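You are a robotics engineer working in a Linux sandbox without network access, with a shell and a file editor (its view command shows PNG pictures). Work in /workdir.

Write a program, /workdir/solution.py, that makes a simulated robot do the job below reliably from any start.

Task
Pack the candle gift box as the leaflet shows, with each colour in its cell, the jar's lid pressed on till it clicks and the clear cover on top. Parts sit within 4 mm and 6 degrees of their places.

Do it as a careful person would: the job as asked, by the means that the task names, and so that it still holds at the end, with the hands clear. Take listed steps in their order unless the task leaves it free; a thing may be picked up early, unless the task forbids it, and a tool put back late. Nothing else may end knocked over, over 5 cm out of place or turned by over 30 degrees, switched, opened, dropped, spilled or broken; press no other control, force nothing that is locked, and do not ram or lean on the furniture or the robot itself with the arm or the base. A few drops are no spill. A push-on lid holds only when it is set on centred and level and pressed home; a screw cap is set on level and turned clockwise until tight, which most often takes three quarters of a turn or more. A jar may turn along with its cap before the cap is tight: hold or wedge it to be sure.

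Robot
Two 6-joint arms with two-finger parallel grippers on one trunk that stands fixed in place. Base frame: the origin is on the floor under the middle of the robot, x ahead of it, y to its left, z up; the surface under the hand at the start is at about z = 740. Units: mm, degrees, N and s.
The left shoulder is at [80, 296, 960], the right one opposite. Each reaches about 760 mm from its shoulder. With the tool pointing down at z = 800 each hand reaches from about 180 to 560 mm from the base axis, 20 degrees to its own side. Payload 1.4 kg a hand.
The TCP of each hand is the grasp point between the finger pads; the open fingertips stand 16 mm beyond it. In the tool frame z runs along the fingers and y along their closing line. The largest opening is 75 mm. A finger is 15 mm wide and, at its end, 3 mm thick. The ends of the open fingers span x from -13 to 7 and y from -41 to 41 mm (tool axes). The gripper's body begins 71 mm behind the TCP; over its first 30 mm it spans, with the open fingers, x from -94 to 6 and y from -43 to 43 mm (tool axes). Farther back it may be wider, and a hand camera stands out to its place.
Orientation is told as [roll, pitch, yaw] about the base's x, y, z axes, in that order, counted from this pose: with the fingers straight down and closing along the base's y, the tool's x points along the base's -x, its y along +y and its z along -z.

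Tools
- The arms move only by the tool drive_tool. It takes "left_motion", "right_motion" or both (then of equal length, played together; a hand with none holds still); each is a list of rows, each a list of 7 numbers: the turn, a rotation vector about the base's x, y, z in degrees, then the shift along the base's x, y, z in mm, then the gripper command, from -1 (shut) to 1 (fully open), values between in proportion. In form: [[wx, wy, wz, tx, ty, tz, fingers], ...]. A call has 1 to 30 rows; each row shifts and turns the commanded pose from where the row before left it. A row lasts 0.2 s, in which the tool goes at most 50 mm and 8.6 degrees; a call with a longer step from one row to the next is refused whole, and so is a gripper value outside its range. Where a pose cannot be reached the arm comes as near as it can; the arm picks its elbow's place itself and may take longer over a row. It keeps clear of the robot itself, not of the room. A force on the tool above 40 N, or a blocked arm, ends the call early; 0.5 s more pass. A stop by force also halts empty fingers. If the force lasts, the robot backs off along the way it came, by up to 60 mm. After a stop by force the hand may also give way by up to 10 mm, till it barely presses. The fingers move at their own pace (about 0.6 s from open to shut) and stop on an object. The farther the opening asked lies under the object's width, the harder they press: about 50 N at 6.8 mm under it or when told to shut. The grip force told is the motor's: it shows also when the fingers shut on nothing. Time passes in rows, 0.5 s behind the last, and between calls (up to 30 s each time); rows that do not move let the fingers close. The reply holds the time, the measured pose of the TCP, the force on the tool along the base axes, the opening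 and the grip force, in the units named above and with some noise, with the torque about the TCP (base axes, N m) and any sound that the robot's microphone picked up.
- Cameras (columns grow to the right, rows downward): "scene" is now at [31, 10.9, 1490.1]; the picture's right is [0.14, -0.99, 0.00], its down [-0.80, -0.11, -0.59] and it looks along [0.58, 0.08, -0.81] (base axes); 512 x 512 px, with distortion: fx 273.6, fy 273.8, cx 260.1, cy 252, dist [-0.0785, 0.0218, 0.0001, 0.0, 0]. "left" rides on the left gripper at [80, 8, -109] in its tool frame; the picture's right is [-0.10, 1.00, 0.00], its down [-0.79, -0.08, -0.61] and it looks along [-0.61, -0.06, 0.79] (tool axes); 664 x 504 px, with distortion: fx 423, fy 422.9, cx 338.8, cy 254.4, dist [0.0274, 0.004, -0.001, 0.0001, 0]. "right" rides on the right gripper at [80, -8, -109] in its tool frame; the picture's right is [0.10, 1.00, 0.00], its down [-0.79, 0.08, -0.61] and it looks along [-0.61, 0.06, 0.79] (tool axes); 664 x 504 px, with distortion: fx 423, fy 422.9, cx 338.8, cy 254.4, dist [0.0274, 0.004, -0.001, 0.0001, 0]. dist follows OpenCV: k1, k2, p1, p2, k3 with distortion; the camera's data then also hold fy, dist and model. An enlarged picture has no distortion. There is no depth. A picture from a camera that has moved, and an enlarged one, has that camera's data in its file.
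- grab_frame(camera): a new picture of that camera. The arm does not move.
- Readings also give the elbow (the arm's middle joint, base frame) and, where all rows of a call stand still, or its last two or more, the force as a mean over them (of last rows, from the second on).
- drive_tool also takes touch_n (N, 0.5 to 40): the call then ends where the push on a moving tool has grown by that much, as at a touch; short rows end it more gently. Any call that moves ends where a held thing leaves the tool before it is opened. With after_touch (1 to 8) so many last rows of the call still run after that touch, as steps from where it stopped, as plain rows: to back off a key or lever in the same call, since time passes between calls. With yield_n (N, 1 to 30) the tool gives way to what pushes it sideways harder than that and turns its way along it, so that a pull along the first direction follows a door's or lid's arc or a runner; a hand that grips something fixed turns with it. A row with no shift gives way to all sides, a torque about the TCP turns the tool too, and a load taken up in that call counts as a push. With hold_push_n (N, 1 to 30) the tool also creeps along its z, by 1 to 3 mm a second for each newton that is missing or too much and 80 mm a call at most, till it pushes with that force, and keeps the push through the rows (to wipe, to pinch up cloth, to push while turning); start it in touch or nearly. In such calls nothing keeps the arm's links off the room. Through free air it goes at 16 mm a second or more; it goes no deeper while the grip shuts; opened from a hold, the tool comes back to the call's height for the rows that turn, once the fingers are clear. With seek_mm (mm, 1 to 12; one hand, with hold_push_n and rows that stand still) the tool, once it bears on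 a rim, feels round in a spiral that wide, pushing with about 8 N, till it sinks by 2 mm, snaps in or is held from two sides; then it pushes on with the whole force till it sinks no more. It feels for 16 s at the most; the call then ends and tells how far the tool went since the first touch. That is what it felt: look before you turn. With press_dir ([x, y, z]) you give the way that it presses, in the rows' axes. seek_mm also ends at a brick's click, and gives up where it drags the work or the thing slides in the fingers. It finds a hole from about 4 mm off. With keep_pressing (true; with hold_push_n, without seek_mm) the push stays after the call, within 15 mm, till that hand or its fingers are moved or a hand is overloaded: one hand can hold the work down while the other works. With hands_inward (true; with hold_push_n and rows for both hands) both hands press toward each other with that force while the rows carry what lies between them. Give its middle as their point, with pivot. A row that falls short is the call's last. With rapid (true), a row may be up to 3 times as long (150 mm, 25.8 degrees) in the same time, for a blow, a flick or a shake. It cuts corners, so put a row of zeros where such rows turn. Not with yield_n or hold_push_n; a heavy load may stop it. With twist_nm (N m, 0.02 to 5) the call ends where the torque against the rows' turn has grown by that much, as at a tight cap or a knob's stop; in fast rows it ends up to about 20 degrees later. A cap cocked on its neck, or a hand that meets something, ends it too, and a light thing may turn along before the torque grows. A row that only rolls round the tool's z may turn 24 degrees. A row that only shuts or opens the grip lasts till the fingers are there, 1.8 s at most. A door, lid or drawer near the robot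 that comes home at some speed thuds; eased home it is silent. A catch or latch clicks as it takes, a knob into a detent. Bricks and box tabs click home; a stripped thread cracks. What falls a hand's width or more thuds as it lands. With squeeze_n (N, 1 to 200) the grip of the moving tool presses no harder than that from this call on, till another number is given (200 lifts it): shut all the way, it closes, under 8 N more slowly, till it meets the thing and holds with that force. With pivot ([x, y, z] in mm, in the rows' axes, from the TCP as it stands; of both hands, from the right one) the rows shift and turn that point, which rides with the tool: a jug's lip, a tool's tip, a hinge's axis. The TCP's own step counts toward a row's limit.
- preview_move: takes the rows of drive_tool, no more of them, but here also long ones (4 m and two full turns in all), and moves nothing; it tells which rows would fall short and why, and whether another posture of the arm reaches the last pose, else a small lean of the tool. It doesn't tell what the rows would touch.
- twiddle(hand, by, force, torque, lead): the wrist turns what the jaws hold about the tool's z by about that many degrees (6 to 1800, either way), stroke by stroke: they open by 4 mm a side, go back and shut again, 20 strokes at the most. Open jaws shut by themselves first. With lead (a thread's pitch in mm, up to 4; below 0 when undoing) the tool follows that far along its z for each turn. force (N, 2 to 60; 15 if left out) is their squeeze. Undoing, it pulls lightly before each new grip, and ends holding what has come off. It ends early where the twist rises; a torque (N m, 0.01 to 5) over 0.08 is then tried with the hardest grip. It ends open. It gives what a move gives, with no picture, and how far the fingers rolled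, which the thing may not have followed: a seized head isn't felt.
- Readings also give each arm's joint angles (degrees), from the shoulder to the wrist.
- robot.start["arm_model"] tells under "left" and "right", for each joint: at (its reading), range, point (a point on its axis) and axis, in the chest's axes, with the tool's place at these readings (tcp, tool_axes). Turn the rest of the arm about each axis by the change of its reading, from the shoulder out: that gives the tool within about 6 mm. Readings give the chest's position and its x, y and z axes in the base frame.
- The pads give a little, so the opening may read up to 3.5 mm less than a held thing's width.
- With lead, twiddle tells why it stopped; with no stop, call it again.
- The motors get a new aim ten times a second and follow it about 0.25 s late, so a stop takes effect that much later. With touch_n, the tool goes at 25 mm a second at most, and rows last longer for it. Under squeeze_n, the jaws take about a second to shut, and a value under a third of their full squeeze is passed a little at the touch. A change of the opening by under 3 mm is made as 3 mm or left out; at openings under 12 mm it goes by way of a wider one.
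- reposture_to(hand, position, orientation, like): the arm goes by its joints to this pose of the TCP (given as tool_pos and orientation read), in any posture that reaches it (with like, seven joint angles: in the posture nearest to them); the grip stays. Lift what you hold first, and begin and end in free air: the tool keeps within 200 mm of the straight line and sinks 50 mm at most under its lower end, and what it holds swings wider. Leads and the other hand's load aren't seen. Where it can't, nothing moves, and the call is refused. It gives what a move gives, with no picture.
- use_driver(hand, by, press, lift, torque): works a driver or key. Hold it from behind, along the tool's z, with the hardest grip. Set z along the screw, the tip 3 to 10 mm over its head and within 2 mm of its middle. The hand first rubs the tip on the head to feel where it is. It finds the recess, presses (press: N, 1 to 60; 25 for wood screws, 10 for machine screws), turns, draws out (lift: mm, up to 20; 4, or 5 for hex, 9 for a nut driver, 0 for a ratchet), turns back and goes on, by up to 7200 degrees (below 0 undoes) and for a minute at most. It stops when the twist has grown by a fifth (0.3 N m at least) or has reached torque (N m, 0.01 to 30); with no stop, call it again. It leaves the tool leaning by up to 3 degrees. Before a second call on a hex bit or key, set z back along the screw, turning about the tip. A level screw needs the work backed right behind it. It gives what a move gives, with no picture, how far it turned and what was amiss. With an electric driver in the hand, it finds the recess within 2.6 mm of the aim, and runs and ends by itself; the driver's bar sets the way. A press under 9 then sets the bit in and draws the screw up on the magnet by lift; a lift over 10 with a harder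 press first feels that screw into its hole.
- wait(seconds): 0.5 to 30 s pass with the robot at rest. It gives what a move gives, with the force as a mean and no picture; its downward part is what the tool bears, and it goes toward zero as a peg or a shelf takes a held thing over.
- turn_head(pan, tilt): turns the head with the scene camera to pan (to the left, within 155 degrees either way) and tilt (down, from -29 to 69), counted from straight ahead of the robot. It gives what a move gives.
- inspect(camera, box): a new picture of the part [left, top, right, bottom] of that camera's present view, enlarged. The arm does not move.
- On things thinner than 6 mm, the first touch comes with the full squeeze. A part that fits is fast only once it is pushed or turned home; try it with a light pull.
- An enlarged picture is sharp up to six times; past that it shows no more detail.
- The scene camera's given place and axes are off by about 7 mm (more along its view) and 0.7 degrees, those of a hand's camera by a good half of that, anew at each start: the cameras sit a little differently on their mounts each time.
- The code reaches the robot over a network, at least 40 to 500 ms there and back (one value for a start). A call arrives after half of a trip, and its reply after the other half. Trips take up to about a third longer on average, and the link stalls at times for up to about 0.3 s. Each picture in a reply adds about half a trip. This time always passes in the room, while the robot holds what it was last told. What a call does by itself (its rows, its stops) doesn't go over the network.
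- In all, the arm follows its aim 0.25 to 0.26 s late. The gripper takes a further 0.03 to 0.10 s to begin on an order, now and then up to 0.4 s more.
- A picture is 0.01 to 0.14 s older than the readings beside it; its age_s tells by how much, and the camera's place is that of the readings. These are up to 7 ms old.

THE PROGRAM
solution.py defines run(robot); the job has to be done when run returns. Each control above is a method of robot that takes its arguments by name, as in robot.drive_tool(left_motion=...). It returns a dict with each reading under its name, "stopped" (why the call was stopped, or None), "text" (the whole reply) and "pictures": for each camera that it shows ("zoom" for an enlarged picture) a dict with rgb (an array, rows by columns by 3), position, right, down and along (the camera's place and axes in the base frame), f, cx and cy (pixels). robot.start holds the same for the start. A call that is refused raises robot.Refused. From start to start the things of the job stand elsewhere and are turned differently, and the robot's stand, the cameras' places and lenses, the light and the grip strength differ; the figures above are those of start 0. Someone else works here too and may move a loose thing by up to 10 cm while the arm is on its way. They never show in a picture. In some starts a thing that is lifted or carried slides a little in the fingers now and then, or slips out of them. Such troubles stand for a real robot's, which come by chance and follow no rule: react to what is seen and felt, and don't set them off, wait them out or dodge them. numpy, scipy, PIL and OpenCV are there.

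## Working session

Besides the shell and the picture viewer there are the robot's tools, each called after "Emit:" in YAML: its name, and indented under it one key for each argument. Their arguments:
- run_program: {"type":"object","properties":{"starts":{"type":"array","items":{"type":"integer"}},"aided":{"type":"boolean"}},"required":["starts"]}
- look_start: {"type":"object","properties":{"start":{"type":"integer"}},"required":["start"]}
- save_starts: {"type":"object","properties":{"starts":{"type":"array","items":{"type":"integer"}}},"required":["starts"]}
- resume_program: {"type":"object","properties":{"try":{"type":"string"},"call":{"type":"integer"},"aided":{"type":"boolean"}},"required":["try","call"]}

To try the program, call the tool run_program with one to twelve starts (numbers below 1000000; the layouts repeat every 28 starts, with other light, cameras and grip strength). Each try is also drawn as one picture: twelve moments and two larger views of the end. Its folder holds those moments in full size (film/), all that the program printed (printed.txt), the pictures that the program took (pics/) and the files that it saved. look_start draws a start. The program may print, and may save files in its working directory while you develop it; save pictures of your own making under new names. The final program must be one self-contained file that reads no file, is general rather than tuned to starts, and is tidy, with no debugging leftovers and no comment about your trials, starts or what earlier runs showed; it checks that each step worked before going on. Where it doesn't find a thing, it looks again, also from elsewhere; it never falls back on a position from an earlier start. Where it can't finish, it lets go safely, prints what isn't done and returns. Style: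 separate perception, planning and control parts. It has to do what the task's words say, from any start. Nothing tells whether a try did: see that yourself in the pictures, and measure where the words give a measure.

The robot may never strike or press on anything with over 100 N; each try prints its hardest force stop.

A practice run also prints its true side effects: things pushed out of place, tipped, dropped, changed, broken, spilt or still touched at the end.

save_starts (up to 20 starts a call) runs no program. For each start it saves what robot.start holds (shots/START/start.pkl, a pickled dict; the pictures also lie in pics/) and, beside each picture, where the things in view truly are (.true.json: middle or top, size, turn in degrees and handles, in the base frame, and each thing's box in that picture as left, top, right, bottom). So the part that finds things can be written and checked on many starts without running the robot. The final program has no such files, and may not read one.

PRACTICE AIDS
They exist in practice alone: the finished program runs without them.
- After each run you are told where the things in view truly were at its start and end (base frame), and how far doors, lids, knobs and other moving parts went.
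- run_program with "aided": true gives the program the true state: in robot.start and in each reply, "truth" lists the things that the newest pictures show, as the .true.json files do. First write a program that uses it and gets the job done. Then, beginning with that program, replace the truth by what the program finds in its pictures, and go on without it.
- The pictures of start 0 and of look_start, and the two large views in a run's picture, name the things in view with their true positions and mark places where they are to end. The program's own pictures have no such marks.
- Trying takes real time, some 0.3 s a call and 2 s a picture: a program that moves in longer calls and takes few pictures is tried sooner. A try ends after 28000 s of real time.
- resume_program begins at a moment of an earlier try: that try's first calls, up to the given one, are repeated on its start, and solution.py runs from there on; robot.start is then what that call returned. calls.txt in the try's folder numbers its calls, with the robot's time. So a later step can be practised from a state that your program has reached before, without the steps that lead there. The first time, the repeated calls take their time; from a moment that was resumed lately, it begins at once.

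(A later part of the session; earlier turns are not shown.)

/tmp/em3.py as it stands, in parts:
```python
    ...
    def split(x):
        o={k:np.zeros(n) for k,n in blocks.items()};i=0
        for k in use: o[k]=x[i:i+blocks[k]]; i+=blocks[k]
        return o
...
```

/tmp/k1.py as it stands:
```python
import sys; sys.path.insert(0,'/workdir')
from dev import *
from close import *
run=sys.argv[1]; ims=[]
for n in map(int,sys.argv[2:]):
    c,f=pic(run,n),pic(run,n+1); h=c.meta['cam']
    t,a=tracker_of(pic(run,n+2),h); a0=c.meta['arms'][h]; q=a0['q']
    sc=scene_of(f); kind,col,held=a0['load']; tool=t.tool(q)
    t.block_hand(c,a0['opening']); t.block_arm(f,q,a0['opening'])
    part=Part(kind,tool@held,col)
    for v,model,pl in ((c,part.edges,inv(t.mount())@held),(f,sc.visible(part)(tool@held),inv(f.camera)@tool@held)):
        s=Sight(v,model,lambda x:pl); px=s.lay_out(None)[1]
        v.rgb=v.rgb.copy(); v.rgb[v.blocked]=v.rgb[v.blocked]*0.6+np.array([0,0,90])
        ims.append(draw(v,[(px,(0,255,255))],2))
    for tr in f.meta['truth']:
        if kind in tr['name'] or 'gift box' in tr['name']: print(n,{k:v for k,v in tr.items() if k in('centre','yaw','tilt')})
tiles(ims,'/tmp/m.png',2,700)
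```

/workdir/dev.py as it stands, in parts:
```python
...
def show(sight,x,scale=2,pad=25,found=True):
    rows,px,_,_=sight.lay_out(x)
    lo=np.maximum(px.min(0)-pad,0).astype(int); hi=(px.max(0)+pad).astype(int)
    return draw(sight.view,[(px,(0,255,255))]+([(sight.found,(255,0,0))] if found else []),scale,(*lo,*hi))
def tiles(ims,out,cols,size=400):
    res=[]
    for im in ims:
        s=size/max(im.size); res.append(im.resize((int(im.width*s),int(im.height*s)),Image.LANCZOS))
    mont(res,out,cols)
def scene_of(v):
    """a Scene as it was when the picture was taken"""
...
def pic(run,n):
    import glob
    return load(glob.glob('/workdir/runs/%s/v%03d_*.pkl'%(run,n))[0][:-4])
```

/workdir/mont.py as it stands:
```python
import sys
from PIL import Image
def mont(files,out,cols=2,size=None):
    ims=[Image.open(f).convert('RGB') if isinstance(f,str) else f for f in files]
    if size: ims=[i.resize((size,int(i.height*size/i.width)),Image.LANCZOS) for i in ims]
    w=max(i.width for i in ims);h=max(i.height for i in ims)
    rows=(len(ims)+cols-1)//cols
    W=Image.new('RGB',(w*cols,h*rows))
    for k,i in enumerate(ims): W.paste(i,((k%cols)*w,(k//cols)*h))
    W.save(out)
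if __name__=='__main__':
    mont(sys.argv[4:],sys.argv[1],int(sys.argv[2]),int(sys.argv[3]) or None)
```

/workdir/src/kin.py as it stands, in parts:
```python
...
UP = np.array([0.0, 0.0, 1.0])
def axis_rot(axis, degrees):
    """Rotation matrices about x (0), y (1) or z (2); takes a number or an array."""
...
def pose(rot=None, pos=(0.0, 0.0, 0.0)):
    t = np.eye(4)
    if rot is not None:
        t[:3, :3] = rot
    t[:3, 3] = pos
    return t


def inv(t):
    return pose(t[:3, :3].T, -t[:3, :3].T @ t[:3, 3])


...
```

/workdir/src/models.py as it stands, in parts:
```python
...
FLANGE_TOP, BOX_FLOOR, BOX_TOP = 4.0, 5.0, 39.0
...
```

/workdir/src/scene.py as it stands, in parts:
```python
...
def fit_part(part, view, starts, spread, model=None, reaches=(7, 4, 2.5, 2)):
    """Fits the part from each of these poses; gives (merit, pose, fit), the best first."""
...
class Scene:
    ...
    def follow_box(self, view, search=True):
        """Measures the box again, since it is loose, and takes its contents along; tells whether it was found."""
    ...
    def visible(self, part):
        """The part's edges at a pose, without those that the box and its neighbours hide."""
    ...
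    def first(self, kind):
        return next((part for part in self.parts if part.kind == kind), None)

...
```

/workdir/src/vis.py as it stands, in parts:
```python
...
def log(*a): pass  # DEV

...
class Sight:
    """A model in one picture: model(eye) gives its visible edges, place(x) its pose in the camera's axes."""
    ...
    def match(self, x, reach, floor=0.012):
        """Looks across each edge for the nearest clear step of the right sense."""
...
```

```bash
cd /workdir; sed -n 167,206p runs/021_start7/log.txt | grep -v "  step" | cut -c1-170; sed -n 520,540p runs/021_start7/log.txt | cut -c1-150
```

```text
LEG 223 long divider left cost 22 [543.81 136.83 765.72] -> [547.72 -56.2  754.  ] [ 0.42  0.   -0.91]
   travel left lack -5.7 28
   learn v041 True blur 5.3 score 511 share 0.72 surprise 1.7 [-0.05  0.04 -0.15 -0.5  -0.48  0.61]
   sight v041 long divider score 129 share 0.88 surprise 0.1 [-0.05 -0.04 -0.07 -0.49 -0.07  0.42]
      settle 0 [-0.03  0.09 -0.08 -0.63 -0.42 -1.03]
   learn v042 True blur 4.6 score 344 share 0.67 surprise 0.1 [ 0.    0.    0.02  0.09 -0.02  0.19]
   sight v042 long divider score 118 share 0.77 surprise 0.3 [-0.04  0.04  0.01  0.73 -0.01  0.1 ]
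      settle 0 [-0.16  0.1  -0.06 -0.07 -0.73 -0.59]
   gripped 2.0 [-0.09  0.11 -0.04 -0.27 -0.72 -0.68]
   rise [ 0.04  0.31  0.15 -0.1   1.21 48.01]
   travel left lack -1.0 32
   box v044 score 124 share 0.73 [-0.04 -0.16 -0.1 ]
   learn v043 True blur 5.6 score 544 share 0.67 surprise 4.3 [ 0.2   0.2  -0.33 -1.52 -0.   -0.95]
   load v043 v044 score 20 share 0.66 surprise 0.1 [-0.   -0.05  0.03 -0.31  0.05 -0.03]
      settle 2 [-1.16  1.07 -0.28 -0.48 -0.04  2.35]
   box v046 score 98 share 0.67 [-0.09  0.03 -0.15]
   learn v045 True blur 5.4 score 442 share 0.57 surprise 2.5 [ 0.18  0.12 -0.08  0.27  0.7  -1.24]
   load v045 v046 score 20 share 0.46 surprise 0.2 [-0.    0.13  0.02  0.08  0.04 -0.14]
      settle 1 [-0.12  0.01 -0.2  -0.43 -0.44  1.54]
   lower 38 0.0 [ 0.11  0.14  0.01  0.28 -0.4  -0.08] [-1.8  1.7 -1.2]
      settle 0 [ 0.11  0.14  0.01  0.28 -0.4  -0.08]
   lower 37 0.0 [-0.04  0.13 -0.12 -2.31 -1.43  2.76] [ 3.5 -3.7 -0.1]
   lower 19 0.0 [ 0.21  0.38 -0.01 -1.73  0.31 -3.27] [-4.3  3.8 -0.9]
   lower 19 3.3 [ 0.29  0.47  0.03 -1.28  0.68  1.19] [ 0.2 -0.4 -0.7]
   box v048 score 97 share 0.69 [ 0.   -0.56  0.  ]
   learn v047 True blur 5.4 score 346 share 0.52 surprise 1.7 [ 0.19 -0.04 -0.02 -0.15  0.31 -1.05]
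   load v047 v048 score 12 share 0.41 surprise 0.0 [ 0.   -0.01  0.02 -0.04  0.05  0.03]
   ends -1 17.720832973408704
      settle 0 [ 0.09  0.5   0.07 -0.42  0.11  0.81]
   lower 8 0.0 [ 0.17  0.52  0.01 -0.54  0.72 -7.34] [-2.5  2.5  0.7]
   lower 8 7.3 [ 0.    0.01 -0.12 -0.81 -0.67  4.31] [-4.9  5.2 -1. ]
   lower -1.5 0.0 [ 0.07  0.18 -0.1  -1.12 -0.78 -2.65] [-4.   3.9  0. ]
   box v050 score 86 share 0.65 [ 0.01 -0.27 -0.04]
   learn v049 True blur 3.1 score 299 share 0.51 surprise 4.6 [-0.05 -0.02 -0.11 -0.69 -0.75 -0.17]
   load v049 v050 score 5 share 0.15 surprise 0.0 [ 0.01 -0.02  0.02  0.01  0.04  0.04]
TROUBLE the long divider cannot be made out in the hand
   rise [-0.02  0.09  0.12  0.02  0.71 70.01]
   load v120 v121 score 42 share 0.62 surprise 1.3 [-0.02  3.58 -0.02 -0.29 -0.07  2.48]
        step [ 0.48 -0.49  4.19 -4.35  0.32 -0.53] [ 0.31 -0.61  3.87 -5.48  0.8  -0.6 ] [ 0.14 -0.97 -1.44 -4.7   2.73 -3.17]
        step [ 0.16  0.    0.    1.66 -0.65  0.  ] [ 0.04 -0.   -0.09  0.18 -0.09 -0.  ] [ 0.29  1.22 -1.05 -3.74 -0.35 -2.32]
        step [ 0.11  0.    0.    1.63 -0.58  0.  ] [ 0.01 -0.03 -0.    0.05  0.    0.01] [ 0.31  1.11 -0.86 -3.57  0.52 -2.31]
        step [ 0.09  0.    0.    1.61 -0.6   0.  ] [ 0.03  0.   -0.01  0.04  0.08  0.03] [ 0.3   1.09 -0.86 -3.52  0.5  -2.34]
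        step [ 0.06  0.    0.    1.59 -0.69  0.  ] [ 0.04  0.03 -0.09  0.13 -0.07 -0.01] [ 0.25  1.09 -0.94 -3.46  0.37 -2.34]
        step [ 0.    0.    0.    1.57 -0.62  0.  ] [-0.07 -0.02 -0.01  0.04 -0.04 -0.04] [ 0.26  1.01 -0.77 -3.35  1.23 -2.3 ]
        step [ 0.09  0.    0.    1.57 -0.6   0.  ] [ 0.07 -0.01  0.01  0.01  0.03  0.04] [ 0.25  0.98 -0.81 -3.43  0.47 -2.33]
        step [ 0.    0.    0.    1.55 -0.64  0.  ] [-0.01  0.   -0.05  0.1  -0.09 -0.04] [ 0.25  0.98 -0.78 -3.29  1.06 -2.33]
      settle 8 [ 0.25  0.9  -0.32 -6.42  0.93 -6.89]
   lower -2 0.0 [  0.3    2.43  -0.66  -9.1    0.95 -20.35] [-4.1  1.4  7.8]
   lower -2 13.4 [  0.42   3.19  -0.81 -11.62   1.1  -19.85] [-8.8  3.7 15.2]
   rise [ 0.51  0.73  0.05 -3.54  1.79 33.71]
   travel left lack -8.5 34
   box v122 score 438 share 0.79 [-0.03  0.01  0.06]
SURVEY 14 box [565.74 -38.51] 0.24
      long divider [-21.18 141.51   0.31] tilt 0.7 yaw 0.4 share 0.72
LEG 62 long divider right cost 25 [544.16 102.89 766.31] -> [565.86 -67.51 754.  ] [ 0.51  0.01 -0.86]
   travel right lack -6.4 40
   learn v125 True blur 8.0 score 371 share 0.65 surprise 3.6 [-0.48  0.07 -0.02 -0.18 -1.56 -1.97]
   sight v125 long divider score 98 share 0.66 surprise 4.4 [-0.23  0.07 -0.04  4.66 -0.32  2.63]
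```

```bash
cd /workdir; python3 /tmp/k1.py 021_start7 47 49
```

```text
47 {'centre': [533.0, -64.0, 788.0], 'yaw': 0.0, 'tilt': 179}
47 {'centre': [533.0, 96.0, 766.0], 'yaw': 0.0, 'tilt': 180}
47 {'centre': [534.0, -35.0, 768.0], 'yaw': -90.0, 'tilt': 0}
49 {'centre': [533.0, -65.0, 772.0], 'yaw': 0.0, 'tilt': 179}
49 {'centre': [533.0, 96.0, 766.0], 'yaw': 0.0, 'tilt': 180}
49 {'centre': [498.0, -10.0, 751.0], 'yaw': -90.0, 'tilt': 0}
```

View /tmp/m.png

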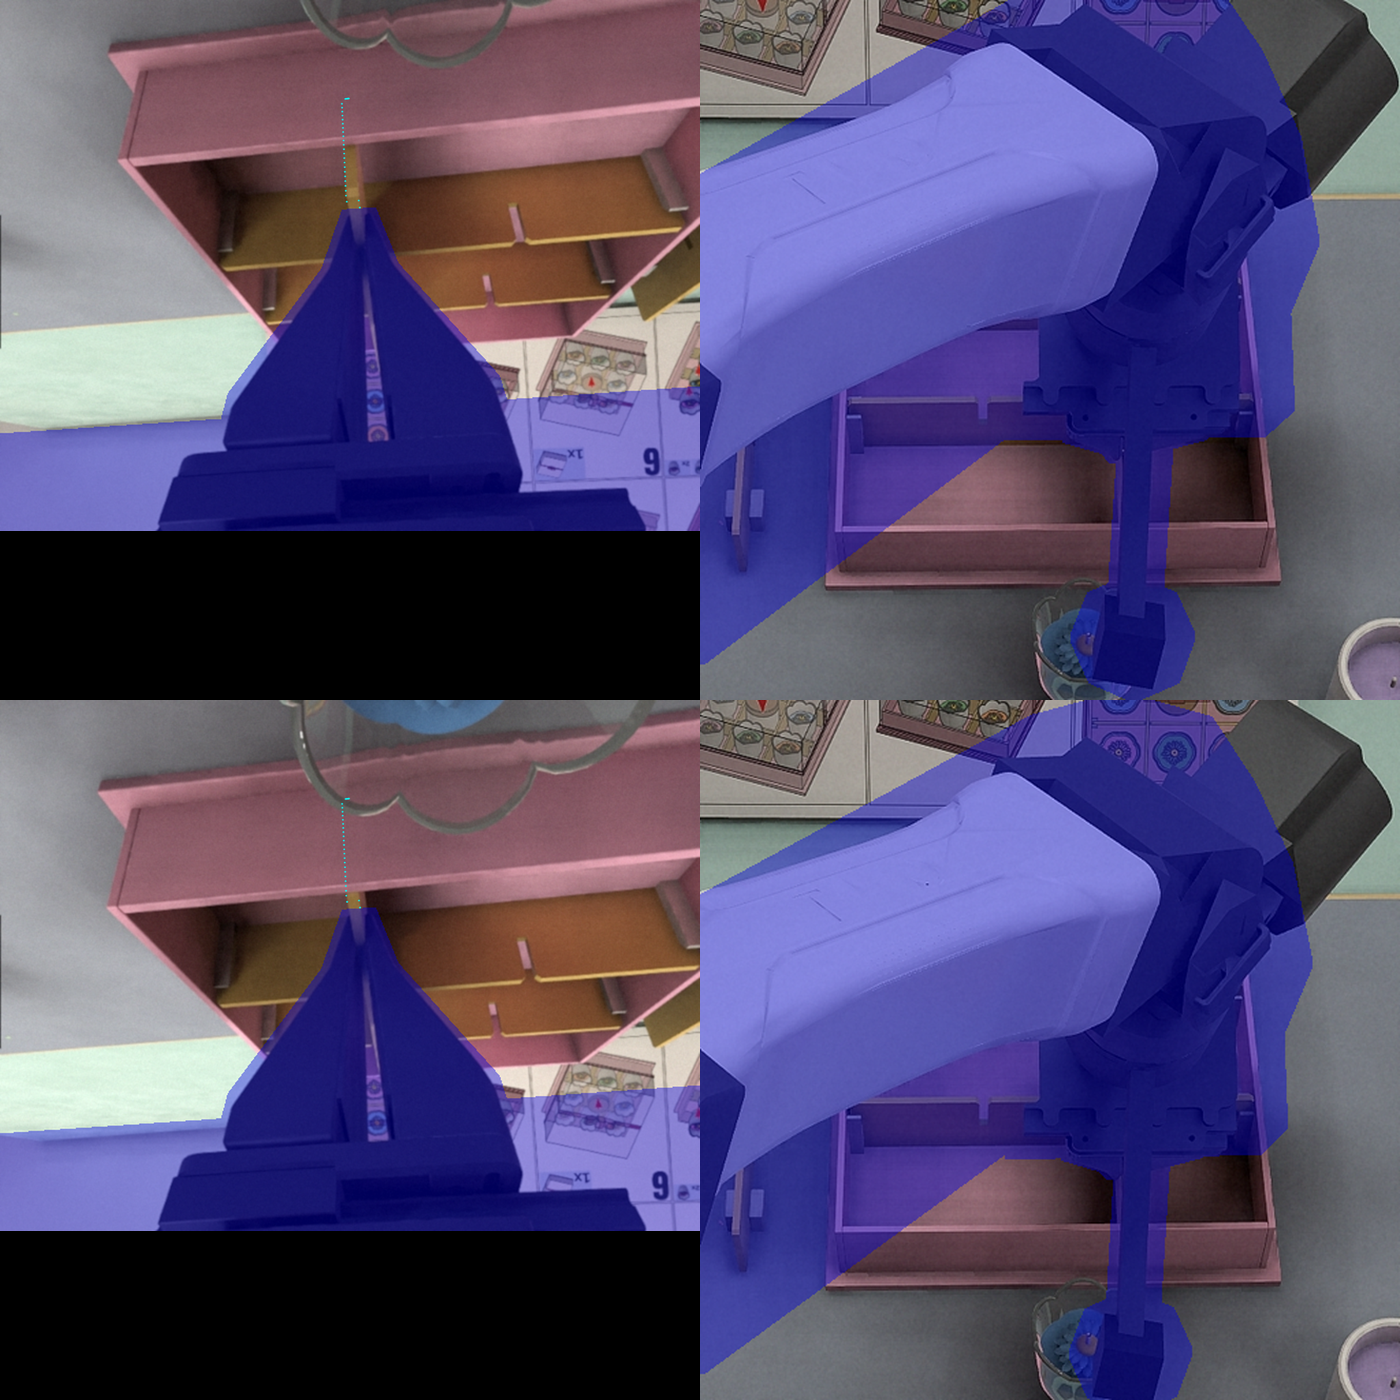

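```bash
cd /workdir; cat > /tmp/l1.py <<'E'
import re,glob,sys,collections
import numpy as np
st=collections.defaultdict(list)
for f in sorted(glob.glob('/workdir/runs/%s_start*/log.txt'%sys.argv[1])):
    kind=None; seq=None
    for n,l in enumerate(open(f)):
        if l.startswith('LEG'): kind=[k for k in('short','long','jar','lid','tulip','cover') if k in l][0]
        m=re.match(r'   lower (\S+) (\S+) \[(.*?)\]',l)
        if m:
            v=np.array(m[3].split(),float)
            if float(m[2])==0: seq=[]; st[kind,m[1]].append((f.split('start')[1][:2].strip('/'),n,seq))
            seq.append(v[3:])
for k,v in sorted(st.items()):
    z=np.array([-s[0][2] for _,_,s in v]); zl=np.array([-s[-1][2] for _,_,s in v])
    print(k,len(v),'first %.1f..%.1f med %.1f'%(z.min(),z.max(),np.median(z)),'xy %.1f'%np.median([np.hypot(*s[-1][:2]) for _,_,s in v]),'max %.1f'%max(np.hypot(*s[-1][:2]) for _,_,s in v),[(a,n,[round(-x[2]) for x in s]) for a,n,s in v if -s[0][2]>7.5][:6])
E
python3 /tmp/l1.py 021
```

```text
('cover', '-1') 20 first 0.6..3.4 med 2.5 xy 1.4 max 2.6 []
('cover', '12') 20 first -5.7..2.2 med -0.8 xy 1.5 max 3.4 []
('cover', '26') 20 first -5.8..2.8 med 0.3 xy 1.2 max 3.0 []
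('jar', '-2') 1 first 4.1..4.1 med 4.1 xy 0.7 max 0.7 []
('jar', '0') 11 first 0.3..2.5 med 0.9 xy 1.0 max 2.7 []
('lid', '-2') 4 first 2.3..3.0 med 2.5 xy 0.9 max 4.4 []
('lid', '0') 11 first 1.1..3.0 med 1.5 xy 1.3 max 1.8 []
('lid', '1') 11 first 1.1..4.5 med 2.4 xy 1.1 max 3.8 []
('lid', '7.5') 11 first -3.3..2.4 med -0.1 xy 1.0 max 1.9 []
('long', '-1.5') 29 first 1.0..8.6 med 2.1 xy 1.0 max 5.1 [('7', 578, [9, 4, 4])]
('long', '-2') 3 first 6.7..24.1 med 20.4 xy 11.7 max 26.2 [('7', 331, [24, 21]), ('7', 529, [20, 20])]
('long', '19') 31 first -0.5..11.8 med 2.0 xy 1.6 max 11.2 [('12', 200, [12, 10, 9]), ('12', 272, [10, -2]), ('16', 203, [11, 9, -11]), ('7', 365, [8, 2])]
('long', '37') 31 first -4.9..2.8 med -2.3 xy 1.9 max 3.3 []
('long', '38') 31 first -4.5..3.5 med 0.5 xy 1.3 max 3.0 []
('long', '8') 35 first -0.9..20.8 med 2.1 xy 0.8 max 14.2 [('12', 211, [19, 17]), ('12', 221, [20, 17]), ('12', 231, [21, 17]), ('7', 372, [12, -3]), ('7', 475, [13, 10, 9]), ('7', 486, [21, 18])]
('short', '-1.5') 24 first 1.8..9.4 med 2.5 xy 0.7 max 1.8 [('7', 85, [9, 2])]
('short', '17') 24 first -2.0..4.8 med 0.7 xy 0.8 max 1.6 []
('short', '28') 24 first -2.3..8.9 med 1.9 xy 1.4 max 3.2 [('12', 70, [9, -3])]
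('short', '34') 24 first -5.2..3.3 med -1.9 xy 1.3 max 2.6 []
('short', '35') 24 first -5.4..6.5 med 1.2 xy 1.0 max 4.0 []
('tulip', '-2') 10 first 0.0..6.3 med 1.9 xy 1.3 max 5.2 []
('tulip', '0') 88 first -1.6..6.9 med 1.0 xy 1.1 max 4.5 []
```

```bash
cd /workdir; sed -n 205,236p runs/021_start12/log.txt | grep -v "  step" | cut -c1-150; grep -E "^LEG|TROUBLE" runs/021_start11/log.txt | cut -c1-140 | sed -n 5,40p
```

```text
   learn v049 True blur 5.5 score 351 share 0.48 surprise 2.2 [ 0.17  0.02 -0.19 -0.9   0.01 -0.16]
   load v049 v050 score 8 share 0.34 surprise 0.3 [-0.    2.13 -0.   -4.77 -0.01 -2.58]
   ends -1 31.122657779014787
      settle 3 [  0.25   1.01  -0.33  -7.18   2.2  -10.81]
   lower 8 0.0 [  0.48   2.73  -0.86 -10.09   1.44 -19.05] [-1.6  0.5  2.7]
   lower 8 16.2 [  0.98   4.    -1.14 -13.88   3.06 -16.58] [-1.8  0.9  6.2]
   box v052 score 119 share 0.73 [ 1.03  2.34 -2.19]
   learn v051 True blur 4.5 score 326 share 0.51 surprise 1.9 [ 0.13 -0.09 -0.05 -0.14  0.1  -0.21]
   load v051 v052 score 22 share 0.49 surprise 0.1 [ 0.06 -0.11  0.07 -0.03 -0.02 -0.02]
   ends -1 31.528932558909712
      settle 3 [ 0.65  2.02 -0.45 -5.6   0.38 -9.06]
   lower 8 0.0 [  0.43   2.29  -0.66  -8.53   1.54 -20.02] [ 0.8 -2.2  4.1]
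   lower 8 16.3 [  0.97   3.77  -1.   -13.41   4.05 -16.53] [-4.4  3.7  4.2]
   box v054 score 114 share 0.77 [ 1.37  3.67 -3.23]
   learn v053 True blur 4.9 score 319 share 0.50 surprise 0.6 [ 0.07 -0.02 -0.07 -0.26  0.02 -0.25]
   load v053 v054 score 19 share 0.46 surprise 0.0 [-0.01 -0.4  -0.02 -0.17  0.    0.09]
   ends -1 31.5092145336335
      settle 3 [ 0.67  2.02 -0.34 -4.58  0.49 -9.23]
   lower 8 0.0 [  0.45   2.19  -0.64  -7.77   1.24 -20.53] [-0.4 -0.8  2.8]
   lower 8 16.4 [  0.79   3.83  -1.03 -12.14   3.41 -16.56] [-3.1  2.2  5.8]
TROUBLE the long divider does not go into its place
   rise [ 0.5   0.18  0.14  0.35  1.64 51.86]
   travel left lack -12.0 38
LEG 77 jar right cost 19 [ 477.52 -141.1   773.  ] -> [535.86  64.85 754.  ] [ 0.49  0.18 -0.86]
LEG 389 lid right cost 113 [ 663.35 -273.79  752.53] -> [390.04  30.48 749.  ] [ 0.46 -0.02 -0.89]
LEG 338 lid left cost 14 [393.88  29.19 757.04] -> [536.24  63.81 796.  ] [ 0.24 -0.2  -0.95]
LEG 444 orange tulip right cost 42 [ 572.12 -236.95  775.98] -> [389.98 -29.52 749.  ] [ 0.31  0.05 -0.95]
LEG 505 orange tulip left cost 15 [391.79 -29.75 776.03] -> [598.36 122.36 754.  ] [ 0.18 -0.48 -0.86]
LEG 549 green tulip right cost 26 [ 452.11 -237.92  775.97] -> [597.98  64.36 754.  ] [ 0.61  0.3  -0.73]
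TROUBLE the green tulip is not where it was
LEG 619 green tulip right cost 27 [ 444.13 -320.86  775.96] -> [597.97  64.36 754.  ] [ 0.6   0.32 -0.73]
LEG 673 pink tulip right cost 19 [ 395.14 -123.91  775.99] -> [597.55   6.35 754.  ] [ 0.59  0.1  -0.8 ]
LEG 603 blue tulip left cost 21 [ 367.01 -240.86  775.99] -> [536.36 122.8  754.  ] [ 0.55 -0.41 -0.73]
LEG 722 blue tulip right cost 14 [558.16 -94.27 775.99] -> [535.53   6.8  754.  ] [ 0.42 -0.01 -0.91]
TROUBLE the right hand was stopped: stopped in row 8 (right hand): the held thing left the tool; the commanded pose is now the measured one
TROUBLE the blue tulip slipped out
LEG 805 blue tulip right cost 15 [ 556.75 -100.2   776.04] -> [535.53   6.8  754.  ] [ 0.23  0.35 -0.91]
LEG 857 pink tulip right cost 13 [ 572.16 -160.87  775.99] -> [474.4  123.26 754.  ] [ 0.51 -0.09 -0.86]
LEG 907 green tulip right cost 50 [ 547.12 -228.25  767.  ] -> [ 440.21 -212.77  764.08] [ 0.19  0.01 -0.98]
TROUBLE the green tulip is not where it was
LEG 931 green tulip right cost 50 [ 547.27 -228.33  766.82] -> [ 440.21 -212.77  763.93] [ 0.19  0.01 -0.98]
LEG 979 green tulip right cost 52 [ 463.22 -237.57  768.41] -> [ 501.81 -209.63  749.  ] [ 0.03  0.67 -0.74]
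LEG 1026 green tulip right cost 10 [ 503.51 -206.63  775.97] -> [473.99  65.27 754.  ] [ 0.33  0.27 -0.91]
LEG 1073 orange tulip right cost 8 [ 548.14 -304.91  775.96] -> [473.6    7.27 754.  ] [ 0.31 -0.04 -0.95]
LEG 777 cover left cost 23 [547.52 454.11 785.  ] -> [536.01  64.83 753.  ] [ 0.34  0.59 -0.73]
LEG 1225 cover left cost 26 [540.22  64.07 787.9 ] -> [536.01  64.74 753.  ] [ 0.06 -0.67 -0.74]
LEG 1291 cover left cost 27 [539.9   64.86 787.46] -> [535.98  64.63 753.  ] [ 0.06 -0.68 -0.73]
LEG 1367 cover left cost 26 [540.61  64.67 787.87] -> [535.93  64.54 753.  ] [ 0.05 -0.68 -0.73]
LEG 1440 cover left cost 26 [538.41  64.42 787.95] -> [535.86  64.48 753.  ] [ 0.06 -0.68 -0.73]
LEG 1517 cover left cost 26 [540.32  63.83 788.27] -> [535.81  64.34 753.  ] [ 0.06 -0.68 -0.73]
LEG 1583 cover left cost 26 [540.11  64.54 788.7 ] -> [535.81  64.23 753.  ] [ 0.05 -0.68 -0.73]
LEG 1646 cover left cost 26 [540.15  63.92 787.44] -> [535.72  64.1  753.  ] [ 0.08 -0.6  -0.8 ]
```

```bash
cd /workdir; n=$(grep -n "^LEG 777" runs/021_start11/log.txt | cut -d: -f1); sed -n "$n,+62p" runs/021_start11/log.txt | grep -v "  step" | cut -c1-150; grep -A3 "^SURVEY" runs/021_start*/log.txt | grep "cover \[" | grep -E "\[ *-?[0-9]\.[0-9]* +-?[0-9]\." | cut -c10-120
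```

```text
LEG 777 cover left cost 23 [547.52 454.11 785.  ] -> [536.01  64.83 753.  ] [ 0.34  0.59 -0.73]
   travel left lack -12.0 29
   sight v205 cover score 26 share 0.45 surprise 0.2 [ 0.14 -0.07  0.33 -0.85  1.42  0.75]
      settle 1 [-0.23  0.97  0.16 -0.06  0.86  1.36]
   sight v206 cover score 64 share 0.55 surprise 0.6 [ 0.26  0.15 -0.02 -1.29  0.73  0.18]
      settle 8 [-0.87  1.31  0.43  1.42  1.27  2.55]
   gripped 19.3 [-0.81  1.44  0.38  1.22  0.86  2.44]
   rise [-0.21  1.47 -0.04 -7.01 -1.89 61.63]
   travel left lack -1.0 79
   box v208 score 289 share 0.69 [-0.03 -0.12 -0.09]
   learn v207 False blur 4.8 score 49 share 0.22 surprise 1.8 [ 0.03  0.33 -0.06 -1.12 -0.38 -0.72]
   load v207 v208 score 174 share 0.52 surprise 1.2 [-0.33 -0.33  0.86  0.47 -0.44 -0.21]
      settle 8 [ 0.35  0.8  -0.76  5.33 -1.8   7.66]
      settle 1 [ 0.21  0.45 -0.17  0.13  0.3   1.57]
   box v210 score 270 share 0.66 [0.01 1.44 0.  ]
   learn v209 False blur 4.8 score 67 share 0.27 surprise 1.7 [ 0.15  0.19  0.07 -0.26  0.77 -1.5 ]
   load v209 v210 score 177 share 0.53 surprise 1.6 [ 0.22 -0.01 -0.24  1.96  0.13 -0.86]
      settle 8 [ 0.3  -0.02 -0.03  4.6  -0.8   7.47]
   lower 26 0.0 [-0.16 -0.08 -0.03  2.13 -0.95  1.68] [-1.2  0.1 -0.9]
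   lower 12 0.0 [-0.1   0.06 -0.04  2.82 -1.06  1.42] [-4.5 -0.2 -1.9]
   lower -1 0.0 [-0.09 -0.01 -0.08  1.56 -0.35 -3.35] [ 3.9 -0.9 -0.4]
   lower -1 3.3 [ 0.02  0.06 -0.03  1.52 -0.18 -1.67] [ 4.9 -0.7  1.9]
   rise [ 0.14  0.48  0.01 -3.38  1.34 31.51]
   travel left lack -8.1 38
   box v211 score 360 share 0.81 [-0.   -1.33 -0.  ]
SURVEY 14 box [536.01  64.74] -0.42
      cover [ 6.87 -0.11  3.  ] tilt 4.3 yaw -89.5 share 0.57
LEG 1225 cover left cost 26 [540.22  64.07 787.9 ] -> [536.01  64.74 753.  ] [ 0.06 -0.67 -0.74]
   travel left lack -12.0 36
   learn v214 True blur 4.9 score 83 share 0.40 surprise 0.4 [ 0.03  0.03  0.09 -0.04  0.52  0.18]
   sight v214 cover score 22 share 0.80 surprise 0.7 [-0.37  0.07 -0.42 -0.8  -2.06  1.71]
      settle 1 [0.92 0.13 0.09 0.99 1.36 1.19]
   learn v215 True blur 4.7 score 126 share 0.50 surprise 2.1 [0.04 0.02 0.16 0.13 1.3  0.05]
   sight v215 cover score 23 share 0.92 surprise 0.3 [ 0.11  0.02  0.11 -0.08 -0.02  0.7 ]
start0/log.txt-      cover [ 4.11 -1.99  3.9 ] tilt 2.1 yaw -89.8 share 0.61
start0/log.txt-      cover [2.2  1.28 4.  ] tilt 0.0 yaw -90.1 share 0.46
start1/log.txt-      cover [ 2.19 -5.12  4.  ] tilt 0.0 yaw -90.1 share 0.55
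start1/log.txt-      cover [2.96 0.82 3.85] tilt 1.2 yaw -90.0 share 0.58
start11/log.txt-      cover [ 6.87 -0.11  3.  ] tilt 4.3 yaw -89.5 share 0.57
start11/log.txt-      cover [5.47 0.12 3.07] tilt 4.7 yaw -89.8 share 0.64
start11/log.txt-      cover [ 7.25 -0.23  3.38] tilt 4.4 yaw -89.8 share 0.59
start11/log.txt-      cover [ 7.81 -0.06  2.6 ] tilt 5.4 yaw -89.5 share 0.60
start11/log.txt-      cover [ 3.75 -0.19  2.41] tilt 3.2 yaw -89.8 share 0.67
start16/log.txt-      cover [ 3.71 -1.16  3.4 ] tilt 1.5 yaw -90.1 share 0.73
start2/log.txt-      cover [-0.   -0.18  4.  ] tilt 0.0 yaw -89.9 share 0.67
start4/log.txt-      cover [-0.01 -0.55  4.  ] tilt 0.0 yaw -90.0 share 0.46
start6/log.txt-      cover [5.49 0.68 4.  ] tilt 3.1 yaw -90.3 share 0.60
start6/log.txt-      cover [3.62 0.73 3.77] tilt 2.5 yaw -90.3 share 0.58
start8/log.txt-      cover [3.74 0.32 3.34] tilt 3.5 yaw -90.0 share 0.59
start9/log.txt-      cover [3.73 0.13 3.85] tilt 1.8 yaw -89.9 share 0.61
```

```bash
cd /workdir; cat > /tmp/v1.py <<'E'
import sys; sys.path.insert(0,'/workdir')
from dev import *
from scene import *
ims=[]
for a in sys.argv[1:]:
    run,n=a.split(':'); v=pic(run,int(n)); sc=scene_of(v); sc.follow_box(v)
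    p=sc.first('cover'); home=sc.box@pose(axis_rot(2,90),UP*FLANGE_TOP)
    for sp in ([0.05,0.05,.5,1,1,0.05],[0.05,0.05,4,5,5,0.05],[3,3,5,4,4,2]):
        m,pl,f=fit_part(p,v,[home],sp,sc.visible(p))[0]
        print(a,'%.2f'%m,f.x,'%.0f'%f.score)
    s=Sight(v,sc.visible(p)(home),lambda x:inv(v.camera)@home); s.match(None,4)
    ims.append(show(s,None,3))
    print([(t['centre'],t['tilt']) for t in v.meta['truth'] or [] if 'cover' in t['name'] or 'gift box' in t['name']])
tiles(ims,'/tmp/m.png',2,900)
E
python3 /tmp/v1.py 021_start11:211
```

```text
021_start11:211 0.50 [-0.01  0.    0.21  2.29  0.05  0.  ] 89
021_start11:211 0.52 [-0.   -0.    0.19  2.36  0.05 -0.  ] 90
021_start11:211 0.57 [ 0.79 -4.23  0.48  4.21 -0.67 -1.1 ] 100
[([532.0, 64.0, 799.0], 0)]
```

View /tmp/m.png

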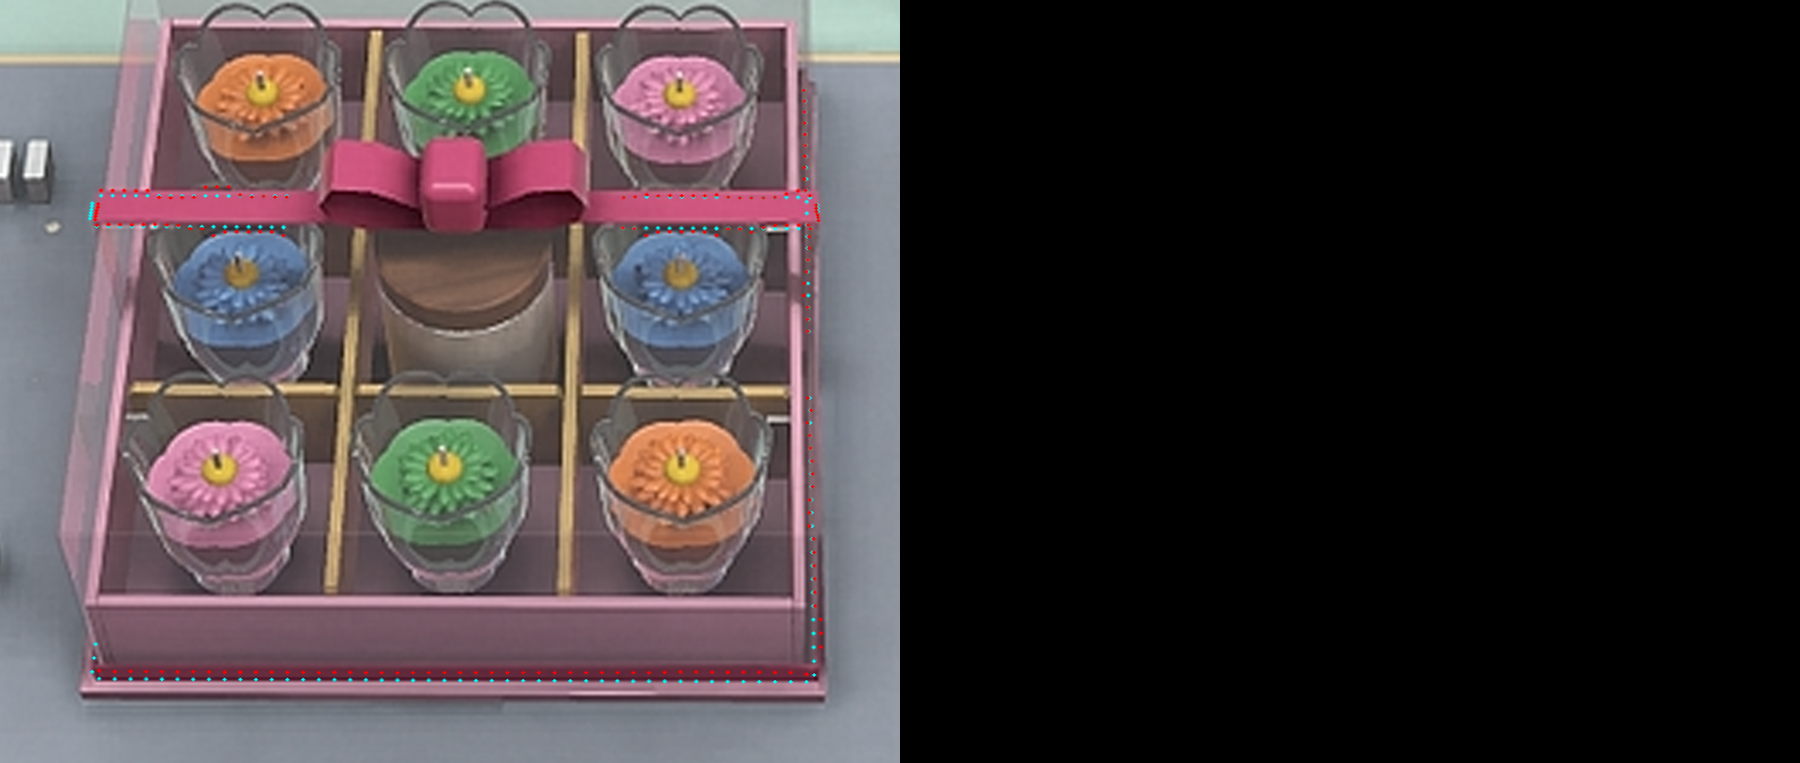

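```bash
cd /workdir; grep -n -E "^LEG|TROUBLE|^      (blue|pink|green|orange) tulip" runs/021_start19/log.txt | cut -c1-130 | sed -n 1,60p | tail -42; ls runs/021_start19 | tail -8; cat devplan.py | head -40
```

```text
80:LEG 119 short divider left cost 39 [587.   254.3  765.96] -> [582.77  58.18 754.  ] [ 0.68  0.   -0.73]
135:      orange tulip [ -19.17 -365.05   -0.  ] tilt 0.0 yaw 41.8 share 0.65
136:      green tulip [ -90.44 -399.14   -0.02] tilt 0.0 yaw 13.8 share 0.64
137:      green tulip [ -33.39 -301.97   -0.02] tilt 0.1 yaw 56.1 share 0.64
138:      blue tulip [  -7.48 -224.17   -0.02] tilt 0.1 yaw 5.3 share 0.71
139:      blue tulip [-136.28 -199.6    -0.01] tilt 0.1 yaw -23.5 share 0.73
140:      pink tulip [ -60.85 -158.41    0.01] tilt 0.1 yaw 2.0 share 0.77
141:      pink tulip [-140.49 -123.68    0.03] tilt 0.1 yaw 4.4 share 0.73
143:      orange tulip [-111.47  142.17    1.41] tilt 1.6 yaw 28.9 share 0.66
145:LEG 182 short divider left cost 8 [587.23 287.19 766.17] -> [519.11  57.69 754.  ] [ 0.3   0.   -0.95]
192:      orange tulip [ -18.08 -365.04   -0.  ] tilt 0.0 yaw 41.9 share 0.65
193:      green tulip [ -89.32 -399.3    -0.02] tilt 0.0 yaw 14.0 share 0.65
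196:LEG 240 long divider left cost 9 [587.08 221.07 765.71] -> [550.08  29.08 754.  ] [ 0.42  0.   -0.91]
241:      orange tulip [ -16.88 -365.04   -0.01] tilt 0.0 yaw 42.0 share 0.65
242:      green tulip [ -88.03 -399.42   -0.02] tilt 0.0 yaw 14.2 share 0.64
243:      green tulip [ -31.37 -302.01   -0.02] tilt 0.1 yaw 56.3 share 0.64
246:LEG 294 long divider left cost 8 [587.19 188.08 765.65] -> [549.03  87.   754.  ] [ 0.42  0.   -0.91]
296:LEG 349 jar left cost 27 [ 377.87 -251.76  768.32] -> [548.79  58.11 754.  ] [ 0.43 -0.46 -0.78]
299:LEG 360 jar left cost 27 [ 378.48 -255.51  777.04] -> [548.79  58.11 754.  ] [ 0.47 -0.45 -0.76]
330:LEG 57 lid right cost 35 [ 647.61 -335.31  757.03] -> [548.74  56.73 796.  ] [ 0.52  0.3  -0.8 ]
374:LEG 402 orange tulip left cost 16 [436.3  199.34 777.64] -> [610.45 116.9  754.  ] [ 0.4  -0.36 -0.84]
399:      orange tulip [63.49 59.43  5.01] tilt 0.0 yaw 30.0 share 0.63
400:LEG 457 green tulip right cost 41 [ 520.75 -244.29  775.98] -> [610.97  58.83 754.  ] [ 0.68  0.08 -0.73]
432:      green tulip [62.5  -0.64  5.  ] tilt 0.0 yaw 90.0 share 0.71
433:LEG 546 pink tulip right cost 21 [ 491.39 -101.14  776.02] -> [611.71   0.94 754.  ] [ 0.67  0.15 -0.73]
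459:      pink tulip [ 62.49 -59.72   5.  ] tilt 0.0 yaw 29.9 share 0.75
460:LEG 496 blue tulip left cost 14 [ 416.49 -143.36  775.99] -> [548.35 116.25 754.  ] [ 0.31 -0.29 -0.91]
490:      blue tulip [ 0.98 58.15  5.  ] tilt 0.0 yaw -30.0 share 0.76
491:LEG 587 blue tulip right cost 13 [ 545.65 -166.16  775.98] -> [549.72   0.27 754.  ] [ 0.5   0.14 -0.86]
494:TROUBLE the blue tulip is not where it was
499:      blue tulip [ 123.63 -201.45   16.07] tilt 84.8 yaw -160.8 share 0.74
500:LEG 634 pink tulip left cost 9 [411.29 -67.41 776.03] -> [486.47 115.59 754.  ] [ 0.08 -0.3  -0.95]
509:TROUBLE the left hand was stopped: stopped in row 7 (left hand): the held thing left the tool; the commanded pose is now the m
510:TROUBLE the pink tulip slipped out
515:      pink tulip [-140.46 -121.84    0.05] tilt 0.1 yaw 0.5 share 0.71
516:LEG 676 pink tulip left cost 9 [409.92 -65.08 776.05] -> [486.47 115.58 754.  ] [ 0.06 -0.3  -0.95]
545:      pink tulip [-61.66  58.34   5.  ] tilt 0.0 yaw 30.0 share 0.72
546:LEG 649 green tulip right cost 11 [ 464.94 -342.21  775.98] -> [487.02  57.49 754.  ] [ 0.38 -0.18 -0.91]
584:      green tulip [-59.82   0.13   5.01] tilt 0.0 yaw 90.0 share 0.73
585:LEG 779 orange tulip right cost 8 [ 535.86 -307.18  776.  ] -> [487.76  -0.37 754.  ] [ 0.31  0.01 -0.95]
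636:      orange tulip [-59.28 -57.25   5.01] tilt 0.0 yaw 90.0 share 0.68
648:TROUBLE the part for the next place cannot be found or reached
v307_r_closer.pkl
v307_r_closer.png
v308_sz_survey.pkl
v308_sz_survey.png
v309_sz_survey.pkl
v309_sz_survey.png
v310_sz_survey.pkl
v310_sz_survey.png
import sys,time; sys.path.insert(0,'/workdir')
from replay import *
from plan import *
def truth_scene(st):
    b,tr=LAY[st]; sc=Scene(None); sc.box=pose(None,(*b,749)); sc.board=sc.box@pose(None,(-35,25,0))
    sc.leaflet=sc.board@pose(axis_rot(1,-60),(195,-35,-7)); sc.scheme=dict(zip(CELLS,[dict(o='orange',g='green',p='pink',b='blue')[c] for c in 'ogpbbpgo']))
    rng=np.random.default_rng(st)
    for t in tr:
        n=t['name']; c=np.array(t['centre'],float)
        k='short' if 'short' in n else 'long' if 'long' in n else 'tulip' if 'tulip' in n else 'jar' if 'white jar' in n else 'lid' if 'lid' in n else 'cover' if 'cover' in n else None
        if not k: continue
        p=Part(k,None,n.split()[0] if k=='tulip' else None); R=np.eye(3); h=p.size[2]/2
        if k=='cover': R=axis_rot(2,t['yaw']); h=45
        if k in ROUND:
            d,out=sc.board_depth(c); R=exp_rot(np.cross(UP,out)*t['tilt'])@axis_rot(2,rng.uniform(0,60))
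        p.pose=pose(R,c-R[:,2]*h); sc.parts.append(p)
    return sc
def goals(sc):
    b=sc.box
    g=[(k,None,b@p) for k in CARDS for p in card_places(k)]+[('jar',None,b@pose(None,UP*5)),('lid',None,b@pose(None,UP*47))]
    g+=[('tulip',sc.scheme[c],b@pose(axis_rot(2,90),(*(PITCH*c),5))) for c in CELLS]
    return g+[('cover',None,b@pose(axis_rot(2,90),UP*4))]
def desc(leg):
    def f(T): return '%d'%round(math.copysign(math.degrees(math.acos(-T[2,2])),-T[2,0]))
    return '%s%s(%.0f)'%(leg.hand[0].upper(),f(leg.pick),leg.cost)
if __name__=='__main__':
  for st in [int(a) for a in sys.argv[1:]] or range(20):
    sc=truth_scene(st); tk={h:HandTracker(h) for h in HANDS}; done=[]; out=[]; t0=time.time(); n=0
    for k,col,goal in goals(sc):
        s=(col or k)[:3]+':'
        for _ in range(5):
            legs=[Planner(sc,tk,p).towards(goal) for p in sc.parts if p.kind==k and p.colour==col and not any(p is d for d in done)]
            legs=[l for l in legs if l]
            if not legs: s+='FAIL'; break
            l=min(legs,key=lambda l:l.cost+100*(tilt_of(l.part.pose)>45)); l.part.pose=l.drop; s+=desc(l); n+=1
            if norm((l.drop-goal)[:3,3])<1: done.append(l.part); break
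        else: s+='LOOP'
        out.append(s)
    print(st,LAY[st][0],'%d legs %.0fs'%(n,time.time()-t0),*out,flush=True)
```

```bash
cd /workdir; sed -n 491,499p runs/021_start19/log.txt | cut -c1-150; cat > /tmp/x.py <<'E'
import sys; sys.path.insert(0,'/workdir')
from dev import *
import glob,re
def near(run,ns,key):
    for n in ns:
        v=pic(run,n); print(n,v.meta['cam'],[(t['centre'],t['tilt'],t['yaw']) for t in v.meta['truth'] or [] if key in t['name']])
if __name__=='__main__': near(sys.argv[1],map(int,sys.argv[3:]),sys.argv[2])
E
python3 /tmp/x.py 021_start19 "blue" 147 148 149 150 151 152 153 154; grep -n -B3 -A8 "not where it was" runs/021_start1/log.txt runs/021_start11/log.txt | grep -E "LEG|sight|tulip \[" | cut -c10-140
```

```text
LEG 587 blue tulip right cost 13 [ 545.65 -166.16  775.98] -> [549.72   0.27 754.  ] [ 0.5   0.14 -0.86]
   travel right lack -3.4 30
   sight v121 blue tulip score 5 share 0.03 surprise 0.9 [-0.   -0.    1.43  3.85  0.57  1.09]
TROUBLE the blue tulip is not where it was
   rise [-0.22  0.78 -0.04 -2.58 -0.66  8.31]
   travel right lack -12.0 29
   box v122 score 381 share 0.80 [ 0. -0. -0.]
SURVEY 14 box [549.09  58.26] 0.62
      blue tulip [ 123.63 -201.45   16.07] tilt 84.8 yaw -160.8 share 0.74
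147 right [([642.0, -138.0, 769.0], 84, 98.0), ([545.0, 125.0, 781.0], 0, 30.0)]
148 scene [([642.0, -138.0, 769.0], 84, 98.0), ([545.0, 125.0, 781.0], 0, 30.0)]
149 scene [([642.0, -138.0, 769.0], 84, 98.0), ([545.0, 125.0, 781.0], 0, 30.0)]
150 scene [([642.0, -138.0, 769.0], 84, 98.0), ([545.0, 125.0, 781.0], 0, 30.0)]
151 scene [([642.0, -138.0, 769.0], 84, 98.0), ([545.0, 125.0, 781.0], 0, 30.0)]
152 scene [([642.0, -138.0, 769.0], 84, 98.0), ([545.0, 125.0, 781.0], 0, 30.0)]
153 scene [([642.0, -138.0, 769.0], 84, 98.0), ([545.0, 125.0, 781.0], 0, 30.0)]
154 scene [([642.0, -138.0, 769.0], 84, 98.0), ([545.0, 125.0, 781.0], 0, 30.0)]
start1/log.txt-315-LEG 276 orange tulip left cost 13 [ 294.96 -224.64  775.99] -> [502.01  29.07 754.  ] [ 0.24 -0.46 -0.86]
start1/log.txt-317-   sight v089 orange tulip score 4 share 0.03 surprise 0.7 [ 0.04 -0.02  0.05 -2.1  -3.31  0.38]
start1/log.txt-323-      orange tulip [-119.01 -242.69   -0.02] tilt 0.1 yaw 8.9 share 0.63
start1/log.txt-324-LEG 409 orange tulip right cost 14 [ 470.98 -242.82  775.98] -> [502.01  29.08 754.  ] [ 0.3   0.3  -0.91]
start1/log.txt-326-   sight v093 orange tulip score 71 share 0.50 surprise 0.9 [-0.19  0.2   0.14 -2.07 -2.98 -0.75]
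start11/log.txt-383-LEG 549 green tulip right cost 26 [ 452.11 -237.92  775.97] -> [597.98  64.36 754.  ] [ 0.61  0.3  -0.73]
start11/log.txt-385-   sight v103 green tulip score 4 share 0.03 surprise 0.3 [-0.01  0.   -2.69 -1.28  1.49 -0.41]
start11/log.txt-391-      green tulip [ -14.22 -294.21   15.98] tilt 84.0 yaw 20.9 share 0.62
start11/log.txt-392-LEG 619 green tulip right cost 27 [ 444.13 -320.86  775.96] -> [597.97  64.36 754.  ] [ 0.6   0.32 -0.73]
start11/log.txt-394-   sight v107 green tulip score 48 share 0.39 surprise 2.3 [-0.25  0.18  0.34 -3.52 -2.68 -2.21]
start11/log.txt-554-LEG 907 green tulip right cost 50 [ 547.12 -228.25  767.  ] -> [ 440.21 -212.77  764.08] [ 0.19  0.01 -0.98]
start11/log.txt-556-   sight v154 green tulip score 35 share 0.32 surprise 1.9 [ 2.48 -1.23  3.07 -6.24 -1.69 -0.19]
```

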